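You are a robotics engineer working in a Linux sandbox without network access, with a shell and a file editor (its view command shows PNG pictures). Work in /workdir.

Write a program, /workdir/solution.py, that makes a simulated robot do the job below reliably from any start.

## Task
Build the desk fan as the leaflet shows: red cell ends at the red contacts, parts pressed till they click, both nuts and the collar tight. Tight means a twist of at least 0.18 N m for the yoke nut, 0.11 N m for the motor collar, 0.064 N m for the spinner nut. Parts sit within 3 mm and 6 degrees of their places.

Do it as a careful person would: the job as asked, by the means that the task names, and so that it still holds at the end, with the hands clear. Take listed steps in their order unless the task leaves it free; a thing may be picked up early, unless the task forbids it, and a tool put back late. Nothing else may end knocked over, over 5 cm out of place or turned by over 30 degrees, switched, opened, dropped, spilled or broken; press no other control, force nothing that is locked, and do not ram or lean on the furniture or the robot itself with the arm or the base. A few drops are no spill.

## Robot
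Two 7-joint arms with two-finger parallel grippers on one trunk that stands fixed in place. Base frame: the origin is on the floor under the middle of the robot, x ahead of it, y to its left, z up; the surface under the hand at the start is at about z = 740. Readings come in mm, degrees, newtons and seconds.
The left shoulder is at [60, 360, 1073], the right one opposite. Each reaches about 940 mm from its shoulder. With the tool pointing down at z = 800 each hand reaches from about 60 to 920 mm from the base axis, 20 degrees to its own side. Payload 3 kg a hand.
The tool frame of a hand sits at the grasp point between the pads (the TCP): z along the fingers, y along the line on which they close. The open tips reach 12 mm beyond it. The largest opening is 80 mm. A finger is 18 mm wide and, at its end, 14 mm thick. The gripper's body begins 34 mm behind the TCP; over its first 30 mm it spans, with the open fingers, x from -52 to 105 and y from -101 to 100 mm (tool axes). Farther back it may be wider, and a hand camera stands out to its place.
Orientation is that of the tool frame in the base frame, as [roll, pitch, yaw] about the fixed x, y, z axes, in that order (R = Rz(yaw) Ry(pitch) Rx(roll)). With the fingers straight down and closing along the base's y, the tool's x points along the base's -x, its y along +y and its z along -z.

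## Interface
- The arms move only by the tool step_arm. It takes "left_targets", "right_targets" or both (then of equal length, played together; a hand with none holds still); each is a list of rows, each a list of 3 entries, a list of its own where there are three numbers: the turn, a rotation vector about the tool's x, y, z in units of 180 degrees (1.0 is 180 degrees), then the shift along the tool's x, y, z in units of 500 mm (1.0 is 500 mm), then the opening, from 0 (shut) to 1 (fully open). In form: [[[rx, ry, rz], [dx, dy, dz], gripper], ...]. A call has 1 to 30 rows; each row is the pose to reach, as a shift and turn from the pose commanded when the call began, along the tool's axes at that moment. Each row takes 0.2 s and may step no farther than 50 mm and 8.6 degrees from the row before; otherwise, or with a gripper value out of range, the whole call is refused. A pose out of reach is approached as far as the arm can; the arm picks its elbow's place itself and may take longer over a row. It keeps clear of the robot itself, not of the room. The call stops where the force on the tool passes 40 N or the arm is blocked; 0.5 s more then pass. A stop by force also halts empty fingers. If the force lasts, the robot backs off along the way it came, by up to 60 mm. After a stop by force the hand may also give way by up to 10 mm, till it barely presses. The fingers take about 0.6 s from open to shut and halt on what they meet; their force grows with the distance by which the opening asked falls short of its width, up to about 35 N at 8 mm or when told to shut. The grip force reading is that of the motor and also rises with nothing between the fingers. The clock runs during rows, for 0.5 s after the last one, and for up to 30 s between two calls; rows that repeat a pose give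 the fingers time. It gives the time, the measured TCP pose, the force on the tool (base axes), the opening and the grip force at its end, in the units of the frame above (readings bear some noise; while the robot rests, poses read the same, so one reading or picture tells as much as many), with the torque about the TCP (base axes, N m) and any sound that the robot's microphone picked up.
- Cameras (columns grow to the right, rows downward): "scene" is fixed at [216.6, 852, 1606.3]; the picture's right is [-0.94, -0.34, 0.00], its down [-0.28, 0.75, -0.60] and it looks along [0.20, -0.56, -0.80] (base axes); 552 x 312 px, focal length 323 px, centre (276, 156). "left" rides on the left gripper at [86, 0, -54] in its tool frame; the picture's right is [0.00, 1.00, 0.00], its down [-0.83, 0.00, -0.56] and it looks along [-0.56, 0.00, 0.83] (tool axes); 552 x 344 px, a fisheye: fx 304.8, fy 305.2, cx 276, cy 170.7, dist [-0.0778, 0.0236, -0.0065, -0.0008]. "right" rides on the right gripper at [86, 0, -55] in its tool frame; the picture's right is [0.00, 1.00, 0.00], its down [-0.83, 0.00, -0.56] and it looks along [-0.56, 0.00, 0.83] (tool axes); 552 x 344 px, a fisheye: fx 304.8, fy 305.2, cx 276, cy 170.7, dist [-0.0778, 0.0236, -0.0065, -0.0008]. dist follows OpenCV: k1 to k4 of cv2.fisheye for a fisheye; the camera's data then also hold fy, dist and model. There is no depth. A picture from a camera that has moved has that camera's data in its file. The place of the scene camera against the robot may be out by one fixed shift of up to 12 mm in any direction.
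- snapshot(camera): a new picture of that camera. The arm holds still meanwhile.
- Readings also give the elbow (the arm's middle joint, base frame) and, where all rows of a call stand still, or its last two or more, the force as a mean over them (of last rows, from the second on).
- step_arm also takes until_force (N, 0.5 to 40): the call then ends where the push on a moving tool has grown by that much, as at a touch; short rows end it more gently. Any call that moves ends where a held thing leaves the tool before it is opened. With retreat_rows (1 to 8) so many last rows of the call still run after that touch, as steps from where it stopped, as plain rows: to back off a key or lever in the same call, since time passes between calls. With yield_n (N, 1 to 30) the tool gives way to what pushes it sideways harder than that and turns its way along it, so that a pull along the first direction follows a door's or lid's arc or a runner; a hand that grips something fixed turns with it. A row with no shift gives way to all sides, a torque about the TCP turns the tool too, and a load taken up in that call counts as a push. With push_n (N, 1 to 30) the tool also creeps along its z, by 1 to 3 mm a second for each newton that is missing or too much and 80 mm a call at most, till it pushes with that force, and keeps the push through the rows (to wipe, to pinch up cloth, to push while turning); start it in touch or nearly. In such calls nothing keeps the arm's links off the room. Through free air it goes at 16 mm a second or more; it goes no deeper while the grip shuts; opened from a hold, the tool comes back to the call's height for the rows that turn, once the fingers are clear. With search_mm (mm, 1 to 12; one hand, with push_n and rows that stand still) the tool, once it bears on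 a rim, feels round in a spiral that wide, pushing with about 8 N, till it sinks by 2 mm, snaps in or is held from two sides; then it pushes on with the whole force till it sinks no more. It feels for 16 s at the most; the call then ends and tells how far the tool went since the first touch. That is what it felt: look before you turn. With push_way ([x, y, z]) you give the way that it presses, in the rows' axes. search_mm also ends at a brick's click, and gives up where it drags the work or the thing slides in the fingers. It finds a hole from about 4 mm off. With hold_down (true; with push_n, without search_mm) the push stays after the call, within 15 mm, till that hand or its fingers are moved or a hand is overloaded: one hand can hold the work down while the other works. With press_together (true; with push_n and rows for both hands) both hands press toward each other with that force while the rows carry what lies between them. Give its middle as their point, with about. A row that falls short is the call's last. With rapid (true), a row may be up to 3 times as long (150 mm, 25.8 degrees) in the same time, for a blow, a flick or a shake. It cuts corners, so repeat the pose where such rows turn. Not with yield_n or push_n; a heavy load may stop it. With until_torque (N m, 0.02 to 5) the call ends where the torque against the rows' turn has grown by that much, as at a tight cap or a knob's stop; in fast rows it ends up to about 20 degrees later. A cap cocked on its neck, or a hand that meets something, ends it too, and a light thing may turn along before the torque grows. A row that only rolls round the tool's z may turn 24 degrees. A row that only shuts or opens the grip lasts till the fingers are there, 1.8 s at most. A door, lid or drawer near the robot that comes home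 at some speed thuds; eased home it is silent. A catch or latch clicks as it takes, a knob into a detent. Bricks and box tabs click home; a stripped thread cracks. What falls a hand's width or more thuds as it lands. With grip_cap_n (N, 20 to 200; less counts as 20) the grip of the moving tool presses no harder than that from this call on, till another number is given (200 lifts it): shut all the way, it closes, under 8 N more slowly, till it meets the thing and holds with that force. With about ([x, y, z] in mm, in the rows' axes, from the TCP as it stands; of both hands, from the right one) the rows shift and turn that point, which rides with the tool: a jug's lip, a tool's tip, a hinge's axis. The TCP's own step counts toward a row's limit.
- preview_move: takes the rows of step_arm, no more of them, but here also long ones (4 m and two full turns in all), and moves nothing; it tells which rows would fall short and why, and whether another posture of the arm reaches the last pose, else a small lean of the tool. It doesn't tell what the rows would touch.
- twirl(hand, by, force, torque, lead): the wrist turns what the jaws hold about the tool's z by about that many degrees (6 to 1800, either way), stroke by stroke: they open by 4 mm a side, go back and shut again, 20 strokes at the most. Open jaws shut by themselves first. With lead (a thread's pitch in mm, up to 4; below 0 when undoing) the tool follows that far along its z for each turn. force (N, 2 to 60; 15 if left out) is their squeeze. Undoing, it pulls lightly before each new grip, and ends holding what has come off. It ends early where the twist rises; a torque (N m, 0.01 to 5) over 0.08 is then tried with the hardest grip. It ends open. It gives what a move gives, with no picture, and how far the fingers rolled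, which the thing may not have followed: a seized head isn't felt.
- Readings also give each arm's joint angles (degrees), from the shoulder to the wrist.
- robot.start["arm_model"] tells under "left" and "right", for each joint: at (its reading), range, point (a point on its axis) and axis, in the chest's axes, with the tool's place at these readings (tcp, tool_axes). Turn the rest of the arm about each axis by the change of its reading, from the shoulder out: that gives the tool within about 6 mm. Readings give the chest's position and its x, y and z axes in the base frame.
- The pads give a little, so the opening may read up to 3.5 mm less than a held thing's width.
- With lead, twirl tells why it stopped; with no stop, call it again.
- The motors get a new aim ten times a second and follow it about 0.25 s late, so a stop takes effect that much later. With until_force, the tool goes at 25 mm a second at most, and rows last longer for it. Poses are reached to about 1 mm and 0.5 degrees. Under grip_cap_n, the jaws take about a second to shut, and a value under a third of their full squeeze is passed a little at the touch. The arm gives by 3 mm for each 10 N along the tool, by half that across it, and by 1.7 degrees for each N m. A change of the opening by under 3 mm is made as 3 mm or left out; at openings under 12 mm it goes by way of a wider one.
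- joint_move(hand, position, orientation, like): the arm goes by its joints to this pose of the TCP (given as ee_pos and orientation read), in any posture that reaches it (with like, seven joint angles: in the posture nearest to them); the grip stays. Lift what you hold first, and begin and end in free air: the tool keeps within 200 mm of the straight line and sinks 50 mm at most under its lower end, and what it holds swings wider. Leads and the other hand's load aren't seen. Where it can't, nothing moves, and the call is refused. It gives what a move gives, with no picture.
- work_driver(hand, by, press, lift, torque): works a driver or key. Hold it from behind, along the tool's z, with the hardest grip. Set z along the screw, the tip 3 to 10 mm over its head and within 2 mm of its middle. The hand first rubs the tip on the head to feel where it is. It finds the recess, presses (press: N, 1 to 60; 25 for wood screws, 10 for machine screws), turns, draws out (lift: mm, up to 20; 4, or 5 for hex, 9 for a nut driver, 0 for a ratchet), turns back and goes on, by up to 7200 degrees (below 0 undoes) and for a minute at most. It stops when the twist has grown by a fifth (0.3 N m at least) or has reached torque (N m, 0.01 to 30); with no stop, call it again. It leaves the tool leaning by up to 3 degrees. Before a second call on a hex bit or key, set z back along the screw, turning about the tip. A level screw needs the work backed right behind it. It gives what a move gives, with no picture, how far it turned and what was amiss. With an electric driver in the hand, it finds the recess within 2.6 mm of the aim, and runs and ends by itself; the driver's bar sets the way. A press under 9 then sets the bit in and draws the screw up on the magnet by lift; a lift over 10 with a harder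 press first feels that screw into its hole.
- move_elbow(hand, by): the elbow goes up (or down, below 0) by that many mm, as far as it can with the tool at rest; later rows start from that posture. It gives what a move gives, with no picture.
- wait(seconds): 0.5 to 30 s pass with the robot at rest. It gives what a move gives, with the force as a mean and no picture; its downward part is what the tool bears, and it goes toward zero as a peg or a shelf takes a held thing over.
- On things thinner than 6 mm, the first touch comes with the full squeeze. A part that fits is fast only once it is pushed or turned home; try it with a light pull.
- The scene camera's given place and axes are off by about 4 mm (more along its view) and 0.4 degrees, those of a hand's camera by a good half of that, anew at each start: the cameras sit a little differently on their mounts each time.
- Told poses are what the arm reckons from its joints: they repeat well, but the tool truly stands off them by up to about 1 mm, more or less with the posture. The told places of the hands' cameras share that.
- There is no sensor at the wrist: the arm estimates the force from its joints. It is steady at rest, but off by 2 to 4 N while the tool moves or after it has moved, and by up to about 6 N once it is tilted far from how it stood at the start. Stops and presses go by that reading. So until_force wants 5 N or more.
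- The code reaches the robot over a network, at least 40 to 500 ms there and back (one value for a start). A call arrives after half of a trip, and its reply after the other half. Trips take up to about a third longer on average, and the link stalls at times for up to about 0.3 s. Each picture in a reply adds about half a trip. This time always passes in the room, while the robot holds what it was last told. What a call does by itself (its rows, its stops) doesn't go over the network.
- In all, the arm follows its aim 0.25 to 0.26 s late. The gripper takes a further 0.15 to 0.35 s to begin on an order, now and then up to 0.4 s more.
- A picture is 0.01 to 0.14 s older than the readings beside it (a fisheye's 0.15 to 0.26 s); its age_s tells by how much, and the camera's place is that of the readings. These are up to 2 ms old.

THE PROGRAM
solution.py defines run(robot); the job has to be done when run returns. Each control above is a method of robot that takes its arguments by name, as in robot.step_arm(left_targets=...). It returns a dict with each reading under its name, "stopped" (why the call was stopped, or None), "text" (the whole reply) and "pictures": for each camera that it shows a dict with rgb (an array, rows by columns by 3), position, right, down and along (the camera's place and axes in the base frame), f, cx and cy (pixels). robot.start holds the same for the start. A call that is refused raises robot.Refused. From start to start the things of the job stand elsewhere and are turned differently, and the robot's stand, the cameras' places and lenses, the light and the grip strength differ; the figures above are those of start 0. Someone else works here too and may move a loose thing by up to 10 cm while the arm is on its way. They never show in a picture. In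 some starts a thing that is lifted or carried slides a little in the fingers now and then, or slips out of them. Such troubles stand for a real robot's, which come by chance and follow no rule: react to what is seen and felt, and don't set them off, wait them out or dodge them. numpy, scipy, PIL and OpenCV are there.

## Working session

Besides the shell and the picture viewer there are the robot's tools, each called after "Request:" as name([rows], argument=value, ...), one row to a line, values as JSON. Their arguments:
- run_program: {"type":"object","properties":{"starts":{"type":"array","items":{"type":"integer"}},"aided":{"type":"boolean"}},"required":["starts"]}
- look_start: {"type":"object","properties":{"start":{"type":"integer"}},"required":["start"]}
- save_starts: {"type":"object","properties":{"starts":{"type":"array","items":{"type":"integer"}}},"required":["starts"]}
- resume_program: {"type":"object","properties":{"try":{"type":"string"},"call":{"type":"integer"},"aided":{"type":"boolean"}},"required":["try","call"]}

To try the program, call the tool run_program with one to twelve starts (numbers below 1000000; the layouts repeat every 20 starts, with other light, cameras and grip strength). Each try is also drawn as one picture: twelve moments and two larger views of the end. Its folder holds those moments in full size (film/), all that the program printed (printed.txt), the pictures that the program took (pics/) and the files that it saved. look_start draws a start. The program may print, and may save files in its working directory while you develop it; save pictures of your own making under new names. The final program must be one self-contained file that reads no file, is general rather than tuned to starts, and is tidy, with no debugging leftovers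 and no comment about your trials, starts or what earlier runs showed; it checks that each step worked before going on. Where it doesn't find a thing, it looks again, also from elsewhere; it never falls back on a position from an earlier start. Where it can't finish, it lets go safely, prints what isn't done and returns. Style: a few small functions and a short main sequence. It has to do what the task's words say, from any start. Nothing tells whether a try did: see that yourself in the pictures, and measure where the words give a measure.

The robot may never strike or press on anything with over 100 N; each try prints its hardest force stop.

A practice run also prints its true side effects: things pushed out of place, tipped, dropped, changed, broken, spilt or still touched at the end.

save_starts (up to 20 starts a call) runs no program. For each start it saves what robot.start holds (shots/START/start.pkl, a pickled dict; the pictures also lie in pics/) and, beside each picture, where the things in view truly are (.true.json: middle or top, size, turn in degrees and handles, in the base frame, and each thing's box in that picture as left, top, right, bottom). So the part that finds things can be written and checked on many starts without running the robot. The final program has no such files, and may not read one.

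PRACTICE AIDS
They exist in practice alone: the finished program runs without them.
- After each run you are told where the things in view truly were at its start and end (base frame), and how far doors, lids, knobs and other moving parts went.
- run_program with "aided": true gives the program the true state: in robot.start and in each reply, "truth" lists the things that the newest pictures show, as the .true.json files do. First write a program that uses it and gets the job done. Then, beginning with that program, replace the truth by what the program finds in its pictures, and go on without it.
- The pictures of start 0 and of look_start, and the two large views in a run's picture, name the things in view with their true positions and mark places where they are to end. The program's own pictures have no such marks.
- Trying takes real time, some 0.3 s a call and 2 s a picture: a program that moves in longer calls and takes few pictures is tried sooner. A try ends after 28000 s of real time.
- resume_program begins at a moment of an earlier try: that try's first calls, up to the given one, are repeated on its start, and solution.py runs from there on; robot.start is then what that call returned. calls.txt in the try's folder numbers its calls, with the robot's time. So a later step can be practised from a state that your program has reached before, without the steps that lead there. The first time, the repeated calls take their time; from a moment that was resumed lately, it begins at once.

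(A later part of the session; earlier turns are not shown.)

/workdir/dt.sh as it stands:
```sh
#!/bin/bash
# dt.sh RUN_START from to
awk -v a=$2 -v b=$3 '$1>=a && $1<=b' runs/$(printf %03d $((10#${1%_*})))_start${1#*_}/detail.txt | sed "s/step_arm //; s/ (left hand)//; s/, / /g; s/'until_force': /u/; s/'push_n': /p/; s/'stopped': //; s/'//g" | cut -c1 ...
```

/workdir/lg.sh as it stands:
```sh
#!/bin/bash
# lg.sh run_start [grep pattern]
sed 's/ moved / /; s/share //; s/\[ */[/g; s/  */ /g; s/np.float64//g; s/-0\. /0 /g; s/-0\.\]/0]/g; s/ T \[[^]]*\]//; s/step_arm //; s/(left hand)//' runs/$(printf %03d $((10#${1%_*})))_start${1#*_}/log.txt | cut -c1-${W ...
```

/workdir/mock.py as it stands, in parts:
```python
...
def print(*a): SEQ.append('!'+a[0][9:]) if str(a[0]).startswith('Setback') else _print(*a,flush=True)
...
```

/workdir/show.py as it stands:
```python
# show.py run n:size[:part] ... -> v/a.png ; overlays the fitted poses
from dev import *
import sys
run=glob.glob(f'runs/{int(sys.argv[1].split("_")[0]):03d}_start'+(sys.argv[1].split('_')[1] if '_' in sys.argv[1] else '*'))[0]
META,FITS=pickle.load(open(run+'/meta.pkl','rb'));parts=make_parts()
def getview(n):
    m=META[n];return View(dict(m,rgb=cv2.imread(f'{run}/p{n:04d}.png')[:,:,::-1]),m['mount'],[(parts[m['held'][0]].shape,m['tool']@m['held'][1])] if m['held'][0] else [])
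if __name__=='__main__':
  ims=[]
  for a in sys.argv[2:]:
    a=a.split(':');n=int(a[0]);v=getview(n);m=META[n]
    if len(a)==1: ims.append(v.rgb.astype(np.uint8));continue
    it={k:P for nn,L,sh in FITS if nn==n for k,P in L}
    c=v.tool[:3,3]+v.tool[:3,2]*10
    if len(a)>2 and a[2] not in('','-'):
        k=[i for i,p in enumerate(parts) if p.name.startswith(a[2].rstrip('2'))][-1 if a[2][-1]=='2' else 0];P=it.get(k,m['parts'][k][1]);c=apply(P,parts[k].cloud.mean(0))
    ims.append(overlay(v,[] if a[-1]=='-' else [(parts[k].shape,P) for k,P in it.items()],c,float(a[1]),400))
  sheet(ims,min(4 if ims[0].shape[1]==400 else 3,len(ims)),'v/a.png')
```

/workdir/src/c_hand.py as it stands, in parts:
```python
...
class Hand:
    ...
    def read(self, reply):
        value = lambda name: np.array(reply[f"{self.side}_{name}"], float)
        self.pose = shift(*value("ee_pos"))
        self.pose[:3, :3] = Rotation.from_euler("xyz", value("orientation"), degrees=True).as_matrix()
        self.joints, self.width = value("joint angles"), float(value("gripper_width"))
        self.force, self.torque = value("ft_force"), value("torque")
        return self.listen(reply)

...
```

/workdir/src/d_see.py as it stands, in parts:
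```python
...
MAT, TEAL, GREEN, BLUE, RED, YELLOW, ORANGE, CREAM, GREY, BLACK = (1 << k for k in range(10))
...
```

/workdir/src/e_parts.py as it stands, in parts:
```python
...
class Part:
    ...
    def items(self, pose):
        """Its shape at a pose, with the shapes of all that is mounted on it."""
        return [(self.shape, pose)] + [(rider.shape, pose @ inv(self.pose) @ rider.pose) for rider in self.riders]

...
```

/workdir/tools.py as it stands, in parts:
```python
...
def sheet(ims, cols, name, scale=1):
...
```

Request:
run_program(starts=[66,67,68,69,70,71,72,74], aided=true)

```text
start 66: the program ran to its end; ended at 1143 s after 583 calls; force stops 0; side effects: none; picture: runs/038_start66/film.png
truly, at the start (base frame, mm): desk fan foot middle [507.0, 186.0, 769.0], turned 4.0 degrees; steel weight middle [534.0, 633.0, 750.0], turned 33.0 degrees; teal yoke middle [318.0, 576.0, 789.0], turned 136.0 degrees; teal rotor middle [351.0, -26.0, 752.0], turned -86.0 degrees; green cell middle [340.0, 213.0, 754.0], turned -51.0 degrees; green cell middle [367.0, 178.0, 754.0], turned -51.0 degrees; control board middle [270.0, -148.0, 746.0], turned 121.0 degrees; foot cover middle [293.0, 345.0, 755.0], turned -86.0 degrees; teal button middle [321.0, 123.0, 745.0], turned -60.0 degrees; speed knob middle [244.0, 171.0, 746.0], turned 63.0 degrees; yoke nut middle [335.0, -178.0, 749.0], turned -169.0 degrees; fan drum middle [506.0, 375.0, 774.0], turned 16.0 degrees; pivot cap middle [578.0, 6.0, 747.0], turned -148.0 degrees; pivot cap middle [443.0, -334.0, 747.0], turned 85.0 degrees; fan motor middle [500.0, -74.0, 756.0], turned -175.0 degrees; motor collar middle [488.0, -225.0, 750.0], turned 63.0 degrees
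truly, at the end (base frame, mm): desk fan foot middle [509.0, 185.0, 769.0], turned 4.0 degrees; steel weight middle [509.0, 184.0, 756.0], turned 19.0 degrees; teal yoke middle [318.0, 576.0, 789.0], turned 136.0 degrees; teal rotor middle [351.0, -26.0, 752.0], turned -86.0 degrees; green cell middle [474.0, 186.0, 755.0], turned 3.0 degrees; green cell middle [543.0, 191.0, 755.0], turned 5.0 degrees; control board middle [512.0, 141.0, 764.0], turned 4.0 degrees; foot cover middle [318.0, 328.0, 755.0], turned -76.0 degrees; teal button middle [321.0, 123.0, 745.0], turned -60.0 degrees; speed knob middle [244.0, 171.0, 746.0], turned 63.0 degrees; yoke nut middle [335.0, -178.0, 749.0], turned -169.0 degrees; fan drum middle [506.0, 375.0, 774.0], turned 16.0 degrees; pivot cap middle [578.0, 6.0, 747.0], turned -148.0 degrees; pivot cap middle [443.0, -334.0, 747.0], turned 85.0 degrees; fan motor middle [500.0, -74.0, 756.0], turned -175.0 degrees; motor collar middle [488.0, -225.0, 750.0], turned 63.0 degrees
Setback: the foot is not where it should be
Setback: the foot is not where it should be
Setback: the foot is not where it should be
Setback: the foot is not where it should be
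Setback: the cover slipped out of the fingers
Setback: the foot is not where it should be
Setback: the foot is not where it should be
Not done from cover too many setbacks

start 67: the program ran to its end; ended at 1305 s after 674 calls; force stops 0; side effects: none; picture: runs/038_start67/film.png
truly, at the start (base frame, mm): desk fan foot middle [623.0, 126.0, 769.0], turned -176.0 degrees; steel weight middle [495.0, 572.0, 750.0], turned -138.0 degrees; teal yoke middle [643.0, 564.0, 789.0], turned 14.0 degrees; teal rotor middle [467.0, -74.0, 752.0], turned 6.0 degrees; green cell middle [413.0, 225.0, 754.0], turned -93.0 degrees; green cell middle [411.0, 181.0, 754.0], turned -93.0 degrees; control board middle [458.0, 105.0, 746.0], turned 176.0 degrees; foot cover middle [445.0, 373.0, 755.0], turned -86.0 degrees; teal button middle [469.0, 144.0, 745.0], turned -39.0 degrees; speed knob middle [394.0, 83.0, 746.0], turned -66.0 degrees; yoke nut middle [579.0, -199.0, 749.0], turned 55.0 degrees; fan drum middle [638.0, 348.0, 774.0], turned -97.0 degrees; pivot cap middle [758.0, -190.0, 747.0], turned -72.0 degrees; pivot cap middle [757.0, -293.0, 747.0], turned -178.0 degrees; fan motor middle [661.0, -201.0, 756.0], turned -70.0 degrees; motor collar middle [535.0, -320.0, 750.0], turned -140.0 degrees
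truly, at the end (base frame, mm): desk fan foot middle [622.0, 125.0, 769.0], turned -176.0 degrees; teal yoke middle [643.0, 564.0, 789.0], turned 14.0 degrees; teal rotor middle [467.0, -74.0, 752.0], turned 6.0 degrees; control board middle [620.0, 169.0, 764.0], turned -176.0 degrees; foot cover middle [622.0, 125.0, 767.0], turned -177.0 degrees; teal button middle [521.0, 61.0, 745.0], turned 140.0 degrees; speed knob middle [394.0, 83.0, 746.0], turned -66.0 degrees; yoke nut middle [579.0, -199.0, 749.0], turned 55.0 degrees; fan drum middle [638.0, 348.0, 774.0], turned -97.0 degrees; pivot cap middle [758.0, -190.0, 747.0], turned -72.0 degrees; pivot cap middle [757.0, -293.0, 747.0], turned -178.0 degrees; fan motor middle [661.0, -201.0, 756.0], turned -70.0 degrees; motor collar middle [535.0, -320.0, 750.0], turned -140.0 degrees; spinner nut middle [410.0, -236.0, 746.0], turned 59.0 degrees; fan guard middle [640.0, -64.0, 752.0], turned -87.0 degrees; hub cap middle [452.0, 47.0, 746.0], turned 50.0 degrees
Setback: not found: cell
Setback: the button is not where it should be
Setback: the button is not where it should be
Setback: the button is not where it should be
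Setback: the button is not where it should be
Setback: the button is not where it should be
Setback: the button is not where it should be
Setback: the button is not where it should be
Not done from button too many setbacks

start 68: the program ran to its end; ended at 1230 s after 620 calls; force stops 0; side effects: none; picture: runs/038_start68/film.png
truly, at the start (base frame, mm): desk fan foot middle [661.0, 115.0, 769.0], turned -64.0 degrees; steel weight middle [483.0, 551.0, 750.0], turned -30.0 degrees; teal yoke middle [758.0, 567.0, 789.0], turned -46.0 degrees; teal rotor middle [443.0, -56.0, 752.0], turned -100.0 degrees; green cell middle [481.0, 211.0, 754.0], turned -97.0 degrees; green cell middle [475.0, 168.0, 754.0], turned -97.0 degrees; control board middle [395.0, 63.0, 746.0], turned -44.0 degrees; foot cover middle [469.0, 362.0, 755.0], turned -93.0 degrees; teal button middle [548.0, -101.0, 745.0], turned 72.0 degrees; speed knob middle [541.0, 75.0, 746.0], turned 108.0 degrees; yoke nut middle [555.0, -203.0, 749.0], turned -177.0 degrees; fan drum middle [668.0, 362.0, 774.0], turned -88.0 degrees; pivot cap middle [630.0, -312.0, 747.0], turned 84.0 degrees; pivot cap middle [504.0, -297.0, 747.0], turned 103.0 degrees; fan motor middle [831.0, -173.0, 756.0], turned -125.0 degrees; motor collar middle [666.0, -240.0, 750.0], turned 98.0 degrees
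truly, at the end (base frame, mm): desk fan foot middle [661.0, 113.0, 769.0], turned -64.0 degrees; teal yoke middle [758.0, 567.0, 789.0], turned -46.0 degrees; teal rotor middle [443.0, -56.0, 752.0], turned -100.0 degrees; control board middle [622.0, 93.0, 764.0], turned -64.0 degrees; foot cover middle [661.0, 113.0, 767.0], turned -65.0 degrees; teal button middle [549.0, -102.0, 745.0], turned 73.0 degrees; speed knob middle [541.0, 75.0, 746.0], turned 108.0 degrees; yoke nut middle [555.0, -203.0, 749.0], turned -177.0 degrees; fan drum middle [668.0, 362.0, 774.0], turned -88.0 degrees; pivot cap middle [630.0, -312.0, 747.0], turned 84.0 degrees; pivot cap middle [504.0, -297.0, 747.0], turned 103.0 degrees; fan motor middle [831.0, -173.0, 756.0], turned -125.0 degrees; motor collar middle [666.0, -240.0, 750.0], turned 98.0 degrees; spinner nut middle [437.0, -187.0, 746.0], turned -82.0 degrees; fan guard middle [645.0, -65.0, 752.0], turned -90.0 degrees; hub cap middle [389.0, -249.0, 746.0], turned -117.0 degrees
Setback: the button is not where it should be
Setback: the button is not where it should be
Setback: the button is not where it should be
Setback: the button is not where it should be
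Setback: the button is not where it should be
Setback: the button is not where it should be
Setback: the button is not where it should be
Not done from button too many setbacks

start 69: the program ran to its end; ended at 1529 s after 722 calls; force stops 0; side effects: none; picture: runs/038_start69/film.png
truly, at the start (base frame, mm): desk fan foot middle [517.0, 248.0, 769.0], turned 174.0 degrees; steel weight middle [355.0, 576.0, 750.0], turned -66.0 degrees; teal yoke middle [419.0, 659.0, 789.0], turned 177.0 degrees; teal rotor middle [386.0, 34.0, 752.0], turned -90.0 degrees; green cell middle [344.0, 326.0, 754.0], turned -91.0 degrees; green cell middle [343.0, 282.0, 754.0], turned -91.0 degrees; control board middle [310.0, 194.0, 746.0], turned 32.0 degrees; foot cover middle [377.0, 448.0, 755.0], turned -101.0 degrees; teal button middle [431.0, 138.0, 745.0], turned 74.0 degrees; speed knob middle [364.0, -174.0, 746.0], turned -61.0 degrees; yoke nut middle [398.0, -109.0, 749.0], turned -88.0 degrees; fan drum middle [569.0, 441.0, 774.0], turned -89.0 degrees; pivot cap middle [663.0, -26.0, 747.0], turned 158.0 degrees; pivot cap middle [380.0, 200.0, 747.0], turned 7.0 degrees; fan motor middle [549.0, -206.0, 756.0], turned 62.0 degrees; motor collar middle [597.0, -100.0, 750.0], turned -124.0 degrees
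truly, at the end (base frame, mm): desk fan foot middle [516.0, 247.0, 769.0], turned 175.0 degrees; teal yoke middle [419.0, 659.0, 789.0], turned 177.0 degrees; teal rotor middle [386.0, 34.0, 752.0], turned -90.0 degrees; control board middle [520.0, 291.0, 764.0], turned 175.0 degrees; foot cover middle [516.0, 247.0, 767.0], turned 175.0 degrees; teal button middle [433.0, 139.0, 745.0], turned 75.0 degrees; speed knob middle [364.0, -174.0, 746.0], turned -61.0 degrees; yoke nut middle [398.0, -109.0, 749.0], turned -88.0 degrees; fan drum middle [569.0, 441.0, 774.0], turned -89.0 degrees; pivot cap middle [663.0, -26.0, 747.0], turned 158.0 degrees; pivot cap middle [380.0, 200.0, 747.0], turned 7.0 degrees; fan motor middle [549.0, -206.0, 756.0], turned 62.0 degrees; motor collar middle [597.0, -100.0, 750.0], turned -124.0 degrees; spinner nut middle [286.0, -88.0, 746.0], turned -92.0 degrees; fan guard middle [556.0, 37.0, 752.0], turned -2.0 degrees; hub cap middle [287.0, 50.0, 746.0], turned 67.0 degrees
Setback: the cover slipped out of the fingers
Setback: the cover slipped out of the fingers
Setback: the button is not where it should be
Setback: the button is not where it should be
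Setback: the button is not where it should be
Setback: the button is not where it should be
Setback: the button is not where it should be
Setback: the button is not where it should be
Setback: the button is not where it should be
Not done from button too many setbacks

start 70: the program ran to its end; ended at 1609 s after 685 calls; force stops 0; side effects: none; picture: runs/038_start70/film.png
truly, at the start (base frame, mm): desk fan foot middle [461.0, 177.0, 769.0], turned -106.0 degrees; steel weight middle [281.0, 523.0, 750.0], turned -80.0 degrees; teal yoke middle [462.0, 635.0, 789.0], turned 158.0 degrees; teal rotor middle [288.0, -4.0, 752.0], turned 95.0 degrees; green cell middle [293.0, 268.0, 754.0], turned -87.0 degrees; green cell middle [295.0, 224.0, 754.0], turned -87.0 degrees; control board middle [302.0, 136.0, 746.0], turned -73.0 degrees; foot cover middle [297.0, 393.0, 755.0], turned -106.0 degrees; teal button middle [600.0, 274.0, 745.0], turned -53.0 degrees; speed knob middle [587.0, 181.0, 746.0], turned 61.0 degrees; yoke nut middle [307.0, -114.0, 749.0], turned -52.0 degrees; fan drum middle [517.0, 390.0, 774.0], turned 173.0 degrees; pivot cap middle [509.0, -319.0, 747.0], turned -46.0 degrees; pivot cap middle [676.0, -60.0, 747.0], turned 56.0 degrees; fan motor middle [394.0, -206.0, 756.0], turned 139.0 degrees; motor collar middle [493.0, -174.0, 750.0], turned -88.0 degrees
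truly, at the end (base frame, mm): desk fan foot middle [682.0, 566.0, 769.0], turned -113.0 degrees; steel weight middle [683.0, 566.0, 756.0], turned -58.0 degrees; teal yoke middle [462.0, 635.0, 789.0], turned 158.0 degrees; control board middle [641.0, 583.0, 764.0], turned -113.0 degrees; foot cover middle [297.0, 390.0, 755.0], turned -106.0 degrees; teal button middle [600.0, 274.0, 745.0], turned -53.0 degrees; speed knob middle [587.0, 181.0, 746.0], turned 61.0 degrees; fan drum middle [517.0, 390.0, 774.0], turned 173.0 degrees; pivot cap middle [509.0, -319.0, 747.0], turned -46.0 degrees; fan motor middle [394.0, -206.0, 756.0], turned 139.0 degrees; motor collar middle [493.0, -174.0, 750.0], turned -88.0 degrees; cell cradle middle [290.0, -930.0, 744.0], turned -90.0 degrees
Setback: the foot is not where it should be
Setback: the foot is not where it should be
Setback: the foot is not where it should be
Setback: the foot is not where it should be
Setback: the foot is not where it should be
Setback: the foot is not where it should be
Setback: the foot is not where it should be
Setback: the foot is not where it should be
Not done from cover too many setbacks

start 71: the program ran to its end; ended at 1160 s after 546 calls; force stops 0; side effects: none; picture: runs/038_start71/film.png
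truly, at the start (base frame, mm): desk fan foot middle [416.0, 151.0, 769.0], turned -77.0 degrees; steel weight middle [529.0, 469.0, 750.0], turned 80.0 degrees; teal yoke middle [372.0, 568.0, 789.0], turned 47.0 degrees; teal rotor middle [334.0, -28.0, 752.0], turned -94.0 degrees; green cell middle [251.0, 169.0, 754.0], turned -93.0 degrees; green cell middle [250.0, 125.0, 754.0], turned -93.0 degrees; control board middle [237.0, 29.0, 746.0], turned 74.0 degrees; foot cover middle [309.0, 366.0, 755.0], turned -10.0 degrees; teal button middle [529.0, 105.0, 745.0], turned 78.0 degrees; speed knob middle [346.0, -251.0, 746.0], turned -38.0 degrees; yoke nut middle [359.0, -192.0, 749.0], turned 151.0 degrees; fan drum middle [494.0, 338.0, 774.0], turned -93.0 degrees; pivot cap middle [236.0, -53.0, 747.0], turned 43.0 degrees; pivot cap middle [500.0, -365.0, 747.0], turned 177.0 degrees; fan motor middle [260.0, -342.0, 756.0], turned -153.0 degrees; motor collar middle [503.0, -202.0, 750.0], turned -93.0 degrees
truly, at the end (base frame, mm): desk fan foot middle [416.0, 151.0, 769.0], turned -76.0 degrees; steel weight middle [417.0, 151.0, 756.0], turned 62.0 degrees; teal yoke middle [372.0, 568.0, 789.0], turned 47.0 degrees; teal rotor middle [334.0, -28.0, 752.0], turned -94.0 degrees; green cell middle [428.0, 118.0, 755.0], turned -76.0 degrees; green cell middle [412.0, 186.0, 755.0], turned -76.0 degrees; control board middle [374.0, 141.0, 764.0], turned -77.0 degrees; foot cover middle [278.0, 386.0, 755.0], turned 19.0 degrees; teal button middle [529.0, 105.0, 745.0], turned 78.0 degrees; speed knob middle [346.0, -251.0, 746.0], turned -38.0 degrees; yoke nut middle [359.0, -192.0, 749.0], turned 151.0 degrees; fan drum middle [494.0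, 338.0, 774.0], turned -93.0 degrees; pivot cap middle [236.0, -53.0, 747.0], turned 43.0 degrees; pivot cap middle [500.0, -365.0, 747.0], turned 177.0 degrees; fan motor middle [260.0, -342.0, 756.0], turned -153.0 degrees; motor collar middle [503.0, -202.0, 750.0], turned -93.0 degrees
Setback: the foot is not where it should be
Setback: the foot is not where it should be
Setback: the cover slipped out of the fingers
Setback: the foot is not where it should be
Setback: the cover is not where it should be
Setback: the foot is not where it should be
Setback: the foot is not where it should be
Not done from cover too many setbacks

start 72: the program ran to its end; ended at 1569 s after 703 calls; force stops 0; side effects: none; picture: runs/038_start72/film.png
truly, at the start (base frame, mm): desk fan foot middle [503.0, 230.0, 769.0], turned -86.0 degrees; steel weight middle [346.0, 638.0, 750.0], turned -43.0 degrees; teal yoke middle [596.0, 677.0, 789.0], turned -94.0 degrees; teal rotor middle [369.0, 47.0, 752.0], turned -97.0 degrees; green cell middle [319.0, 323.0, 754.0], turned -103.0 degrees; green cell middle [309.0, 281.0, 754.0], turned -103.0 degrees; control board middle [349.0, -208.0, 746.0], turned -14.0 degrees; foot cover middle [367.0, 498.0, 755.0], turned -114.0 degrees; teal button middle [441.0, 347.0, 745.0], turned -170.0 degrees; speed knob middle [364.0, 196.0, 746.0], turned -90.0 degrees; yoke nut middle [433.0, -76.0, 749.0], turned -86.0 degrees; fan drum middle [567.0, 439.0, 774.0], turned 100.0 degrees; pivot cap middle [421.0, -133.0, 747.0], turned 64.0 degrees; pivot cap middle [640.0, -127.0, 747.0], turned -178.0 degrees; fan motor middle [714.0, -126.0, 756.0], turned -25.0 degrees; motor collar middle [543.0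, -58.0, 750.0], turned -108.0 degrees
truly, at the end (base frame, mm): desk fan foot middle [505.0, 229.0, 769.0], turned -86.0 degrees; teal yoke middle [596.0, 677.0, 789.0], turned -94.0 degrees; teal rotor middle [369.0, 47.0, 752.0], turned -97.0 degrees; control board middle [461.0, 226.0, 764.0], turned -88.0 degrees; foot cover middle [505.0, 229.0, 767.0], turned -87.0 degrees; teal button middle [442.0, 348.0, 745.0], turned -172.0 degrees; speed knob middle [364.0, 196.0, 746.0], turned -90.0 degrees; yoke nut middle [433.0, -76.0, 749.0], turned -86.0 degrees; fan drum middle [553.0, 518.0, 774.0], turned 104.0 degrees; pivot cap middle [421.0, -133.0, 747.0], turned 64.0 degrees; pivot cap middle [640.0, -127.0, 747.0], turned -178.0 degrees; fan motor middle [714.0, -126.0, 756.0], turned -25.0 degrees; motor collar middle [543.0, -58.0, 750.0], turned -108.0 degrees; spinner nut middle [293.0, -69.0, 746.0], turned -2.0 degrees; fan guard middle [576.0, 68.0, 752.0], turned -87.0 degrees; hub cap middle [480.0, -151.0, 746.0], turned 53.0 degrees
Setback: the cell slipped out of the fingers
Setback: the button is not where it should be
Setback: the button is not where it should be
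Setback: the button is not where it should be
Setback: the button is not where it should be
Setback: the button is not where it should be
Setback: the button is not where it should be
Setback: the button is not where it should be
Not done from button too many setbacks

start 74: the program ran to its end; ended at 1340 s after 613 calls; force stops 0; side effects: none; picture: runs/038_start74/film.png
truly, at the start (base frame, mm): desk fan foot middle [609.0, 132.0, 769.0], turned -92.0 degrees; steel weight middle [487.0, 511.0, 750.0], turned 30.0 degrees; teal yoke middle [605.0, 576.0, 789.0], turned -100.0 degrees; teal rotor middle [490.0, -52.0, 752.0], turned -89.0 degrees; green cell middle [449.0, 186.0, 754.0], turned -86.0 degrees; green cell middle [453.0, 143.0, 754.0], turned -86.0 degrees; control board middle [437.0, 60.0, 746.0], turned -50.0 degrees; foot cover middle [466.0, 377.0, 755.0], turned 167.0 degrees; teal button middle [518.0, 241.0, 745.0], turned -152.0 degrees; speed knob middle [394.0, 229.0, 746.0], turned -87.0 degrees; yoke nut middle [515.0, -199.0, 749.0], turned -92.0 degrees; fan drum middle [667.0, 335.0, 774.0], turned -3.0 degrees; pivot cap middle [707.0, -276.0, 747.0], turned 178.0 degrees; pivot cap middle [772.0, -223.0, 747.0], turned -136.0 degrees; fan motor middle [448.0, -208.0, 756.0], turned -72.0 degrees; motor collar middle [597.0, -204.0, 750.0], turned -93.0 degrees
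truly, at the end (base frame, mm): desk fan foot middle [609.0, 132.0, 769.0], turned -91.0 degrees; teal yoke middle [605.0, 576.0, 789.0], turned -100.0 degrees; teal rotor middle [490.0, -52.0, 752.0], turned -89.0 degrees; control board middle [565.0, 133.0, 764.0], turned -93.0 degrees; foot cover middle [609.0, 132.0, 767.0], turned -92.0 degrees; teal button middle [519.0, 241.0, 745.0], turned 179.0 degrees; speed knob middle [394.0, 229.0, 746.0], turned -87.0 degrees; yoke nut middle [515.0, -199.0, 749.0], turned -92.0 degrees; fan drum middle [667.0, 335.0, 774.0], turned -3.0 degrees; pivot cap middle [707.0, -276.0, 747.0], turned 178.0 degrees; pivot cap middle [772.0, -223.0, 747.0], turned -136.0 degrees; fan motor middle [448.0, -208.0, 756.0], turned -72.0 degrees; motor collar middle [597.0, -204.0, 750.0], turned -93.0 degrees; spinner nut middle [397.0, -277.0, 746.0], turned -127.0 degrees; fan guard middle [680.0, -69.0, 752.0], turned -90.0 degrees; hub cap middle [526.0, -313.0, 746.0], turned -170.0 degrees
Setback: the button is not where it should be
Setback: the button is not where it should be
Setback: the button is not where it should be
Setback: the button is not where it should be
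Setback: the button is not where it should be
Setback: the button is not where it should be
Setback: the button is not where it should be
Not done from button too many setbacks
```

```bash
cd /workdir; W=150 ./lg.sh 38_74 | head -110
```

```text
 fit calibrate 30 guard 0.77 [-2.8 0.6 0. ] [0. 0. 0.] 
 fit calibrate 30 guard 0.85 [0. 0 0.] [0. 0. 0.] 
 fit calibrate 30 guard 0.81 [0 0.1 0. ] [0. 0. 0.] 
 fit calibrate 40 foot 0.69 [2.2 -0.1 0. ] [0. 0 -0.2] err [-0.5 0.6 0.4] y0.7
 fit calibrate 40 foot 0.81 [-0.1 0. 0 ] [0. 0. 0.] 9s err [-0.6 0.6 0.4] y0.7
 fit calibrate 40 foot 0.80 [0.1 0 0. ] [0. 0. -0.2] err [-0.5 0.6 0.4] y0.5
== state before board call 76 t 181.80
 fit inspect 78 board 0.52 [-0.5 0 0 ] [0. 0. -1.4] err [-1.1 0.2 -0.1] y-0.5 tilt101
 fit inspect 78 board 0.66 [0.5 -0.1 -1.3] [0. 0. 0.] z+1.3 err [-0.6 0.2 -1.4] y-0.5 tilt101
 pick board left tilt 45 -32 stage 1 [466. 62.]
 fit pick 84 board 0.72 [-0.1 0.6 0 ] [0 0. 0.3] err [-0.6 0.7 -0.1] y-0.3 tilt101
 fit pick 84 board 0.69 [0.4 -0.1 -0.6] [0 0. -0.2] z+0.6 err [-0.3 0.7 -0.8] y-0.4 tilt101
 fit pick 89 board 0.75 [0 -0.4 0.1] [0. 0 0] z+0.7 err [0.4 1. -0.8] y-0.4 tilt101
 width 52.80
 fit inspect 98 board 0.62 [1.8 -0.1 0 ] [0 0 -3.9] err [-0.2 -0.1 1. ] y-0.4
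 fit inspect 98 board 0.68 [0. 0.1 -0.9] [0. 0 0.] z+0.9 err [-0.2 0. 0.1] y-0.4
 pick board left tilt 0 0 stage 0 home
 fit pick 104 board 0.53 [-0.7 0.4 0 ] [0 0 -0.2] err [-0.9 0.4 1. ] y-0.6
 fit pick 104 board 0.49 [0.5 -0.4 -1. ] [0 0. 0.3] z+1.0 err [-0.4 -0.1 0. ] y-0.3
 fit pick 109 board 0.40 [0 0.4 0 ] [0. 0 -1.2] z+1.0 err [-0.2 0.3 -1. ] y0.9
 width 49.00
 fit regard 112 board 0.43 [0. 0.2 0.1] [0 0.1 0. ] err [-0.2 0.4 -0.5] y1.5
 fit regard 114 board 0.45 [0 -0.1 -0.2] [0. 0.1 0. ] err [-0.2 -0.4 -0.4] y1.5
 fit line_up 112 foot 0.74 [0.6 0.5 0.1] [0. 0. 0.] z-0.1 err [-0.7 0.5 0.5] y0.6
 gap board 1.08 [0.1 -0.3] 0.29 [-0.9 0.3 1.8] 0
 # 122 {'heard': 'snap'}
 pressed board -0.32 [-9.6 4.8 24.3] 1
 fit follow_foot 127 foot 1 0.75 [0.3 -0.4 0 ] [0 0 -0.4] z-0.1 err [-0.4 0.1 0.5] y0.2
== state before cell call 129 t 305.80
 fit inspect 131 cell 0.74 [0.8 -0.8 4.3] [0 0. 0.] err [0.1 0.5 -0.1] y0.5 tilt8
 fit inspect 131 cell 0.76 [0. 0. -0.5] [0. 0 -0.1] z-3.8 err [0.1 0.5 -0.6] y0.3 tilt8
 pick cell left tilt 0 0 stage 0 home
 fit pick 137 cell 0.81 [-0.2 0.6 0 ] [0. 0 -0.2] err [-0.1 1.1 -0.1] y0.1 tilt8
 fit pick 137 cell 0.76 [0 -0.2 -0.2] [0. 0 -0.1] z-4.2 err [-0.1 0.9 -0.3] y0.1 tilt8
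 fit pick 142 cell 0.74 [0 0.2 0 ] [0. 0. -0.2] z-4.2 err [0.1 0.9 -0.3] y0.2 tilt8
 width 64.00
 fit regard 145 cell 0.61 [0 -0.1 -0.1] [0. 0 0.] err [-0.6 0. -0.5] y0.3 tilt9
 fit regard 147 cell 0.66 [0. -0.2 0.8] [0. 0. 0] err [-0.6 -0.2 -1.1] y0.3 tilt9
 fit line_up 145 foot 1 0.68 [-0.2 0.4 -0.1] [0. 0 0.] z+0.1 err [-0.6 0.5 0.3] y0.2
 gap cell 0.78 [-0.2 -0.2] 0.29 [-2. 1.7 3.4] 0
 # 159 {'stopped': 'row 1 : touch', 'heard': 'snap'}
 touch cell 1.56 [-1.5 0.8 0.8] 1
 pressed cell 0.16 [-3. 3.3 11.1] 1
 fit follow_foot 163 foot 2 0.72 [0.1 -0.2 0.1] [0. 0 -0.1] z+0.0 err [-0.5 0.2 0.4] y0.2
== state before cell call 165 t 364.70
 fit inspect 167 cell 0.78 [0.9 0.8 0 ] [0 0. 0.1] err [-0.6 -0.4 -0.1] y0.3 tilt8
 fit inspect 167 cell 0.77 [0. 0.1 -0.6] [0 0. 0] z-3.8 err [-0.6 -0.3 -0.7] y0.3 tilt8
 pick cell left tilt 0 0 stage 0 home
 fit pick 173 cell 0.78 [-0.5 0.6 0 ] [0. 0 -0.2] err [-1.1 0.3 -0.1] y0.1 tilt8
 fit pick 173 cell 0.67 [0.2 -0.4 -0.4] [0. 0 -0.2] z-4.0 err [-0.9 -0.1 -0.5] y-0.1 tilt8
 fit pick 178 cell 0.64 [-0.1 -1. -0.1] [0 0 0.1] z-4.1 err [-0.9 -0.3 -0.3] y-0.1 tilt8
 width 64.00
 fit regard 181 cell 0.58 [0 -0.1 -0.5] [0. 0 0] err [-0.7 0.5 0.5] y0.2 tilt9
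 fit regard 183 cell 0.51 [0. -0.2 0.7] [0 0. 0.] err [-0.6 0.2 -0.9] y0.1 tilt9
 fit line_up 181 foot 2 0.63 [-0.2 0.1 -0.1] [0 0 0.1] z+0.1 err [-0.7 0.3 0.3] y0.3
 gap cell 1.19 [0.1 -0.3] 0.26 [-0.4 1.4 3.2] 0
 touch cell 3.61 [-0.7 2. 2.2] 0
 # 197 {'heard': 'snap'}
 pressed cell 0.71 [-2.1 1.5 9. ] 1
 fit follow_foot 200 foot 3 0.72 [0.6 -0.3 -0.2] [0 0 0.1] z+0.2 err [-0.1 0 0.2] y-0.6
== state before weight call 202 t 425.60
 fit inspect 204 weight 0.55 [-0.7 -0.1 0 ] [0 0 0] err [-0.9 -0.2 0.3]
 fit inspect 204 weight 0.67 [0.5 0.1 -1.3] [0. 0. 0.] z+1.3 err [-0.4 -0.1 -1. ]
 pick weight left tilt 0 0 stage 0 home
 fit pick 208 weight 0.51 [-1.1 0.6 0 ] [0. 0. 0] err [-1.5 0.5 0.3]
 fit pick 208 weight 0.51 [0.4 0 -0.5] [0 0 0] z+0.5 err [-1.1 0.5 -0.2]
 fit pick 213 weight 0.52 [0.1 -0.7 0.1] [0. 0 0] z+0.7 err [-1.4 0.9 -0.4]
 width 36.40
 fit regard 216 weight 0.44 [0 0 0.1] [0 0 0.] err [-1.1 1.4 -0.9]
 fit regard 218 weight 0.44 [0 -0.1 -0.8] [0. 0 0] err [-1.2 0.7 0.4]
 fit line_up 216 foot 3 0.67 [-0.2 0.1 -0.1] [0. 0 0] z+0.1 err [-0.3 0.1 0.3] y-0.6
 gap weight 1.60 [0 0.4] 0.23 [-1.9 2. 7.4] 0
 fit follow_foot 230 foot 4 0.66 [0.1 0 0.2] [0. 0 -0.1] z-0.1 err [-0.2 0.1 0.5] y-0.7
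 fit confirm 230 weight 0.64 [0.1 -0.7 -0.4] [0. 0. 0] err [-0.1 0.5 -1.5]
 seat weight [0.7 0.2 -0.4] 60.00
== state before cover call 232 t 475.90
 fit inspect 234 cover 0.76 [0 0.7 0 ] [0 0 -0.7] err [-0.8 0 -0.4] y-0.4
 fit inspect 234 cover 0.74 [0.2 0.1 -0.7] [0. 0 -0.1] z+0.7 err [-0.7 0. -1.1] y-0.5
 pick cover left tilt 0 0 stage 0 home
 fit pick 238 cover 0.59 [-0.4 0.5 0 ] [0. 0. 0] err [-1. 0.6 -0.4] y-0.5
 fit pick 238 cover 0.64 [0.3 -0.3 -0.6] [0 0. 0.3] z+0.6 err [-0.8 0.2 -1. ] y-0.2
 fit pick 243 cover 0.59 [0 -0.1 0 ] [0 0 0.1] z+0.6 err [0.1 0.2 -1. ] y-0.2
 width 27.30
 fit regard 246 cover 0.45 [0.2 0.2 0.7] [0 0.5 0. ] err [0.4 -0.1 -1.4] y0.4
 fit regard 248 cover 0.50 [0.1 0.1 -0.6] [-0.1 -0.1 0 ] err [0 -0.1 -0.6] y0.5 tilt1
 fit line_up 246 foot 4 0.57 [0 0.1 0. ] [0. 0 -0.2] z-0.0 err [-0.2 0.2 0.4] y-0.9
 gap cover 0.63 [-0.2 0.2] 0.14 [-0.8 1.1 1.9] 0
 # 255 {'heard': 'snap'}
 pressed cover -0.67 [-6.7 3.8 22.7] 1
 fit follow_foot 260 foot 5 0.74 [0.4 -0.2 -0.5] [0. 0 0.5] z+0.5 err [0.2 0 -0.1] y-0.4
== state before button call 262 t 529.30
 fit inspect 264 button 0.60 [-0.2 0.3 0 ] [0 0. 0] err [-0.2 -0.2 -0.5]
 fit inspect 264 button 0.70 [0. 0.1 -0.6] [0 0 0.] z+0.6 err [-0.1 -0.1 -1.1]
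 pick button left tilt 0 0 stage 0 home
 fit pick 268 button 0.55 [-0.2 0.6 0 ] [0. 0. 0] err [-0.3 0.6 -0.5]
 fit pick 268 button 0.39 [0.1 0 -0.2] [0 0 0] z+0.2 err [-0.2 0.5 -0.7]
 fit pick 273 button 0.00 [0 -0.5 0 ] [0 0 0] z+0.2 err [-0.7 0.3 -0.7]
 width 12.20
 fit regard 276 button 0.00 [0 0 -1.] [0. 0 0] err [-0.7 0.4 0.3]
!! Setback: the button is not where it should be
== state before button call 313 t 611.00
 fit inspect 315 foot 5 0.69 [0.2 0.1 0 ] [0 0 0.1] err [0 -0.2 0.4] y-0.8
 fit inspect 315 foot 5 0.71 [0.1 0 -0.5] [0. 0 0.1] z+0.5 err [0.1 -0.2 -0.1] y-0.7
 fit inspect 319 button 0.58 [-0.4 0.4 0 ] [0. 0 0] err [-0.6 -0.3 -0.7]
 fit inspect 319 button 0.67 [0.1 0.1 -0.6] [0 0 0.] z+0.8 err [-0.5 -0.2 -1.3]
 pick button left tilt 0 0 stage 0 home
 fit pick 323 button 0.56 [-0.1 0.7 0 ] [0. 0. 0] err [-0.5 0.5 -0.5]
 fit pick 323 button 0.42 [0. 0 -0.1] [0 0 0.] z+0.1 err [-0.5 0.5 -0.6]
 fit pick 328 button 0.00 [0 0. 0] [0. 0. 0] z+0.1 err [0.5 0.5 -0.6]
 width 11.90
```

```bash
cd /workdir; python3 show.py 38_74 270:60:button 273:60:button 276:60:button 276 2>&1 | tail -3; python3 - <<'EOF'
import sys;sys.argv=['x','38_74']
exec(open('/workdir/show.py').read().split("if __name__")[0])
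print(sorted(n for n in META if 260<n<280))
ims=[]
PAL={MAT:(0,90,0),TEAL:(0,255,255),GREEN:(0,255,0),BLUE:(0,0,255),RED:(255,0,0),YELLOW:(255,255,0),ORANGE:(255,128,0),CREAM:(255,255,220),GREY:(128,128,128),BLACK:(0,0,0)}
for n in (268,273,276):
    v=getview(n);pm=np.zeros((344,552,3),np.uint8)
    for k,c in PAL.items(): pm[v.paint_map==k]=c
    ims+=[v.rgb.astype(np.uint8),pm]
sheet(ims,2,'v/a.png')
EOF
```

```text
    m=META[n];return View(dict(m,rgb=cv2.imread(f'{run}/p{n:04d}.png')[:,:,::-1]),m['mount'],[(parts[m['held'][0]].shape,m['tool']@m['held'][1])] if m['held'][0] else [])
      ~~~~^^^
KeyError: 270
[262, 264, 266, 268, 271, 273, 276]
```

```bash
cd /workdir; for s in 66 70 71 69; do echo "## $s"; W=130 ./lg.sh 38_$s | grep -B7 -m2 -E "!! Setback" | cut -c1-130; done
```

```text
## 66
 fit pick 243 cover 0.67 [0. -0.2 0 ] [0 0 -0.1] err [0.3 -0.5 -0.4] y0.5
 fit pick 243 cover 0.67 [0.2 0.4 -0.7] [0. 0 0.2] z+0.7 err [0.5 -0.1 -1.1] y0.8
 fit pick 248 cover 0.63 [0. -0.1 -0.1] [0. 0 0.1] z+0.6 err [0.4 -0.3 -1. ] y0.7
 width 27.10
 fit regard 251 cover 0.61 [0.1 0.2 0.4] [-0.1 0.1 0. ] err [0.3 -0.7 -1.3] y-0.2
 fit regard 253 cover 0.65 [-0.1 0. -0.4] [0. -0.3 0. ] err [0.1 0.1 -0.8] y0.8
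 fit line_up 251 foot 4 0.00 [0. 0. 0.] [0. 0. 0.] z+0.0 err [-0.1 -0.9 0.4] y0.1
!! Setback: the foot is not where it should be
--
 fit pick 299 cover 0.72 [-0.1 0.2 0 ] [0. 0. 0.1] err [-0.2 0.1 -0.4] y0.7
 fit pick 299 cover 0.71 [0.2 -0.1 -0.8] [0. 0 0] z+0.8 err [-0.1 0 -1.2] y0.7
 fit pick 304 cover 0.64 [0.2 0.2 0 ] [0. 0 0.1] z+0.8 err [-0.3 0.2 -1.2] y0.6
 width 27.10
 fit regard 307 cover 0.62 [-0.1 0.2 -0.1] [-0.1 -0.3 0 ] err [-0.3 0.1 -0.5] y0.2
 fit regard 309 cover 0.67 [0 -0.2 0.2] [0. 0 0] err [-0.2 0.1 -1.2] y0.2
 fit line_up 307 foot 4 0.00 [0. 0 0.] [0. 0. 0.] z+0.0 err [-0.3 -0.9 0.4] y0.1
!! Setback: the foot is not where it should be
## 70
 fit calibrate 31 guard 0.79 [1.5 1.3 0. ] [0 0 0.] 
 fit calibrate 31 guard 0.86 [0. 0 0.] [0 0. 0.] 
 fit calibrate 31 guard 0.82 [-0.1 0.1 0 ] [0 0. 0] 
 fit calibrate 41 foot 0.07 [-2.9 3. 0. ] [0. 0 2.6] err [41.3 -69. 0.4] y9.7
 fit calibrate 41 foot 0.07 [-1. -0.6 0 ] [0 0. -52.4] 8s err [40.3 -69.6 0.4] y-42.7
 fit calibrate 41 foot 0.11 [0.1 -1. 0 ] [0 0 2.1] err [40.4 -70.6 0.4] y-40.5
!! Setback: the foot is not where it should be
--
 fit pick 338 cover 0.79 [0.2 0. 0 ] [0 0. -0.3] err [0.3 -0.2 -0.4] y0.1
 fit pick 338 cover 0.75 [0 0.1 -0.6] [0 0. 0.] z+0.6 err [0.3 -0.1 -1. ] y0.1
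 fit pick 343 cover 0.62 [0.1 -1.2 0.1] [0. 0 0.] z+0.7 err [-0.2 -0.2 -1.1] y0.1
 width 27.20
 fit regard 346 cover 0.61 [0.1 0. 0.4] [0. 0.3 0. ] err [0.4 0.5 0 ] y0.2
 fit regard 348 cover 0.74 [0. 0 -0.3] [0. 0. 0.] err [0.3 1.2 -0.3] y0.2
 fit line_up 346 foot 4 0.00 [0 0. 0.] [0. 0. 0.] z+0.0 err [-0.2 0.8 0.4] y0.2
!! Setback: the foot is not where it should be
## 71
 fit pick 273 cover 0.72 [-0.2 0. 0 ] [0 0 0.3] err [-0.4 0 -0.4] y-0.1
 fit pick 273 cover 0.68 [0.2 0.1 -0.9] [0 0 0.2] z+0.9 err [-0.2 0.1 -1.3] y0.2
 fit pick 278 cover 0.58 [-0.1 -0.3 0 ] [0. 0 0] z+0.9 err [-0.1 -0.3 -1.3] y0.2
 width 27.00
 fit regard 281 cover 0.62 [-0.2 0 0. ] [0. -0.5 0. ] err [-0.5 0.5 -0.5] y-0.0
 fit regard 283 cover 0.61 [0 -0.3 -0.3] [0. 0.1 0. ] err [-0.1 0 -0.4] y-0.0
 fit line_up 281 foot 4 0.00 [0. 0. 0] [0. 0. 0.] z+0.0 err [-0.2 0 0.4] y-0.4
!! Setback: the foot is not where it should be
--
 fit pick 327 cover 0.74 [0 0.4 0 ] [0. 0. 0.2] err [-0.3 -0.2 -0.4] y-0.0
 fit pick 327 cover 0.68 [0.1 -0.2 -0.7] [0 0 0.2] z+0.7 err [-0.2 -0.4 -1.1] y0.2
 fit pick 332 cover 0.57 [0. 0.7 0. ] [0. 0 0] z+0.8 err [-0.2 0.2 -1.2] y0.2
 width 27.00
 fit regard 335 cover 0.55 [0.1 -0.1 3.3] [0. -0.1 0 ] err [0.1 -0.4 0.3] y-0.6
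 fit regard 337 cover 0.60 [0. -0.2 0.8] [0. 0. 0] err [-0.8 0.2 -0.5] y-0.5
 fit line_up 335 foot 4 0.00 [0. 0 0.] [0. 0. 0.] z+0.0 err [-0.3 0.1 0.4] y-0.4
!! Setback: the foot is not where it should be
## 69
 fit inspect 257 cover 0.80 [0.1 0.1 -0.4] [0. 0 -0.1] z+0.4 err [-0.1 0.2 -0.8] y-1.0
 pick cover left tilt 0 0 stage 0 home
 fit pick 261 cover 0.56 [0.1 -0.1 0 ] [0 0 0.2] err [0. 0.1 -0.4] y-0.8
 fit pick 261 cover 0.62 [0.2 0.1 -0.4] [0. 0 0.2] z+0.4 err [0.2 0.2 -0.8] y-0.6
 fit pick 266 cover 0.63 [0.1 0.2 0. ] [0 0 -0.1] z+0.5 err [0.2 0.3 -0.8] y-0.5
 width 27.20
 # 268 {'stopped': 'row 3 : the held thing left the tool'}
!! Setback: the cover slipped out of the fingers
--
 fit inspect 303 cover 0.81 [0.2 0.2 -0.8] [0. 0 0.2] z+0.8 err [0.6 0.2 -1.2] y-0.1
 pick cover left tilt 0 0 stage 0 home
 fit pick 307 cover 0.60 [-0.8 0 0 ] [0 0 0.1] err [-0.2 0.2 -0.4] y-0.0
 fit pick 307 cover 0.53 [0.8 -0.1 -0.6] [0. 0. 0.2] z+0.6 err [0.6 0.1 -1. ] y0.2
 fit pick 312 cover 0.58 [0.5 0.2 0.3] [0 0 0.1] z+0.8 err [0.2 0.4 -1.2] y0.1
 width 19.90
 # 314 {'stopped': 'row 1 : the held thing left the tool'}
!! Setback: the cover slipped out of the fingers
```

View /workdir/v/a.png

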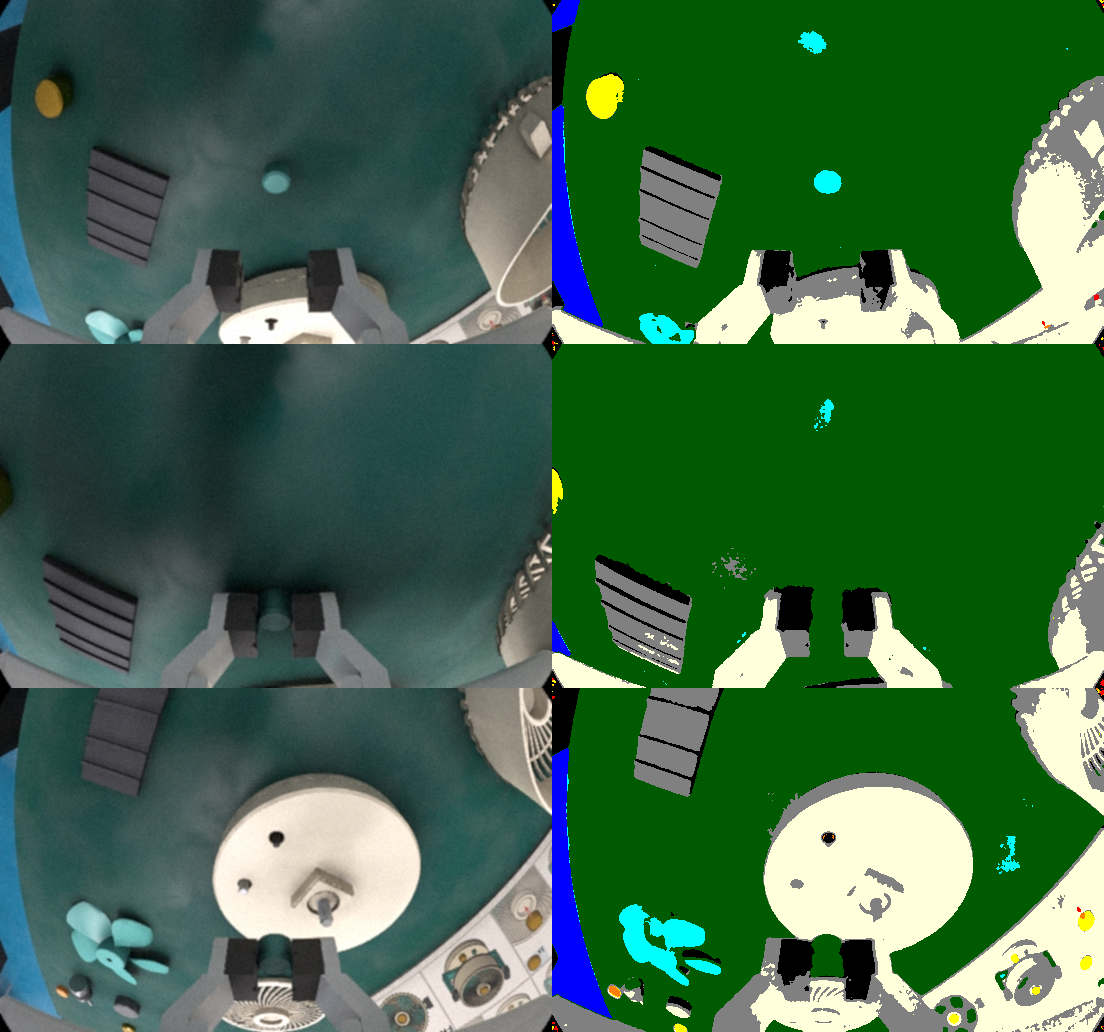

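```bash
cd /workdir; ./dt.sh 38_69 262 269; ./dt.sh 38_69 308 315; for s in 66 71; do ./lg.sh 38_$s | grep -B8 "cover slipped" | cut -c1-130; done; ./lg.sh 38_72 | grep -B6 -A3 "cell slipped" | cut -c1-130
```

```text
262 519.5 l 2 {u9} [376.9 448.5 780.2] [179.9 -0.2 168.3] F [0.2 -1.2 1.6] T [-0.08 0.22 -0.04] w 36.4 0.1 
263 520.5 l 1 {u9} [377.0 448.3 772.2] [179.9 -0.2 168.3] F [-1.2 -1.2 1.0] T [0.01 -0.1 -0.04] w 36.4 0.0 
265 522.1 l 1  [377.0 448.2 772.3] [179.9 -0.2 168.3] F [-1.1 -1.1 0.8] T [0.0 -0.1 -0.04] w 27.2 36.0 
267 523.6 l 1  [377.3 447.2 802.2] [179.9 -0.2 168.3] F [0.7 -0.4 0.0] T [-0.27 0.17 -0.12] w 27.2 35.5 
268 525.0 l 15  [386.8 440.1 882.3] [179.7 0.0 163.6] F [-0.7 -1.7 1.2] T [0.07 -0.05 -0.23] w 0.0 25.2 {row 3: the held thing left the tool}
269 525.9 l 1  [386.8 440.1 882.3] [179.8 0.0 163.6] F [-0.7 -2.8 1.7] T [0.28 -0.03 -0.19] w 0.0 24.8 
308 623.5 l 2 {u9} [384.2 444.2 778.7] [-179.9 0.0 168.7] F [0.2 -0.6 1.0] T [-0.16 0.31 -0.17] w 37.1 0.0 
309 624.5 l 1 {u9} [383.5 444.3 771.9] [-179.9 0.0 169.3] F [-0.4 -2.9 1.4] T [0.36 0.03 -0.1] w 37.1 0.0 
311 626.3 l 1  [383.8 444.1 772.1] [-179.9 0.0 169.3] F [0.1 -2.6 0.9] T [0.31 0.05 -0.06] w 27.2 35.8 
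313 627.5 l 1  [383.7 444.1 801.8] [-179.9 -0.1 169.2] F [0.6 -1.9 0.3] T [0.18 0.22 -0.02] w 19.9 0.0 
314 628.2 l 15  [383.8 444.0 805.4] [-179.9 0.0 169.2] F [1.3 -1.3 1.5] T [0.07 0.31 -0.3] w 0.0 27.4 {row 1: the held thing left the tool}
315 629.1 l 1  [383.8 444.0 805.2] [-179.9 0.0 169.3] F [0.3 -1.2 1.4] T [0.04 0.2 -0.31] w 0.0 27.8 
 fit inspect 458 cover 0.80 [0.2 0.2 0 ] [0. 0 -0.1] err [0.2 -0.6 -1. ] y0.4
 fit inspect 458 cover 0.81 [0 0 -0.3] [0. 0. 0.] z+0.9 err [0.2 -0.6 -1.3] y0.4
 pick cover left tilt 30 30 stage 0 home
 fit pick 462 cover 0.76 [0.1 0.2 0 ] [0 0. 0] err [0.3 -0.4 -0.4] y0.4
 fit pick 462 cover 0.76 [0. 0.1 -0.4] [0. 0. 0.1] z+0.4 err [0.3 -0.2 -0.8] y0.5
 fit pick 467 cover 0.65 [0 0.1 0.2] [0 0 0] z+0.6 err [0.3 -0.1 -1. ] y0.5
 width 27.10
 # 469 {'stopped': 'row 5 : the held thing left the tool'}
!! Setback: the cover slipped out of the fingers
 fit pick 327 cover 0.68 [0.1 -0.2 -0.7] [0 0 0.2] z+0.7 err [-0.2 -0.4 -1.1] y0.2
 fit pick 332 cover 0.57 [0. 0.7 0. ] [0. 0 0] z+0.8 err [-0.2 0.2 -1.2] y0.2
 width 27.00
 fit regard 335 cover 0.55 [0.1 -0.1 3.3] [0. -0.1 0 ] err [0.1 -0.4 0.3] y-0.6
 fit regard 337 cover 0.60 [0. -0.2 0.8] [0. 0. 0] err [-0.8 0.2 -0.5] y-0.5
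 fit line_up 335 foot 4 0.00 [0. 0 0.] [0. 0. 0.] z+0.0 err [-0.3 0.1 0.4] y-0.4
!! Setback: the foot is not where it should be
 # 340 {'stopped': 'row 12 : the held thing left the tool'}
!! Setback: the cover slipped out of the fingers
 pick cell left tilt 0 0 stage 0 home
 fit pick 168 cell 0.75 [-0.7 -0.5 0. ] [0 0 0.3] err [-0.6 -0.6 0.6] y-0.3 tilt12
 fit pick 168 cell 0.81 [0.4 0.4 -0.7] [0. 0. -0.1] z+0.7 err [-0.2 -0.1 -0.1] y-0.3 tilt12
 fit pick 173 cell 0.78 [0.3 0.3 0.3] [0. 0. 0.] z+0.9 err [-0.5 -0.3 -0.4] y-0.4 tilt12
 width 64.20
 # 175 {'stopped': 'row 4 : the held thing left the tool'}
!! Setback: the cell slipped out of the fingers
== state before cell call 204 t 459.90
 fit inspect 206 foot 1 0.75 [-0.4 0.7 0 ] [0. 0 -0.1] err [0.3 -0.3 0.4] y-0.5
 fit inspect 206 foot 1 0.75 [0. 0 -0.1] [0. 0 0] z+0.1 err [0.3 -0.3 0.3] y-0.5
```

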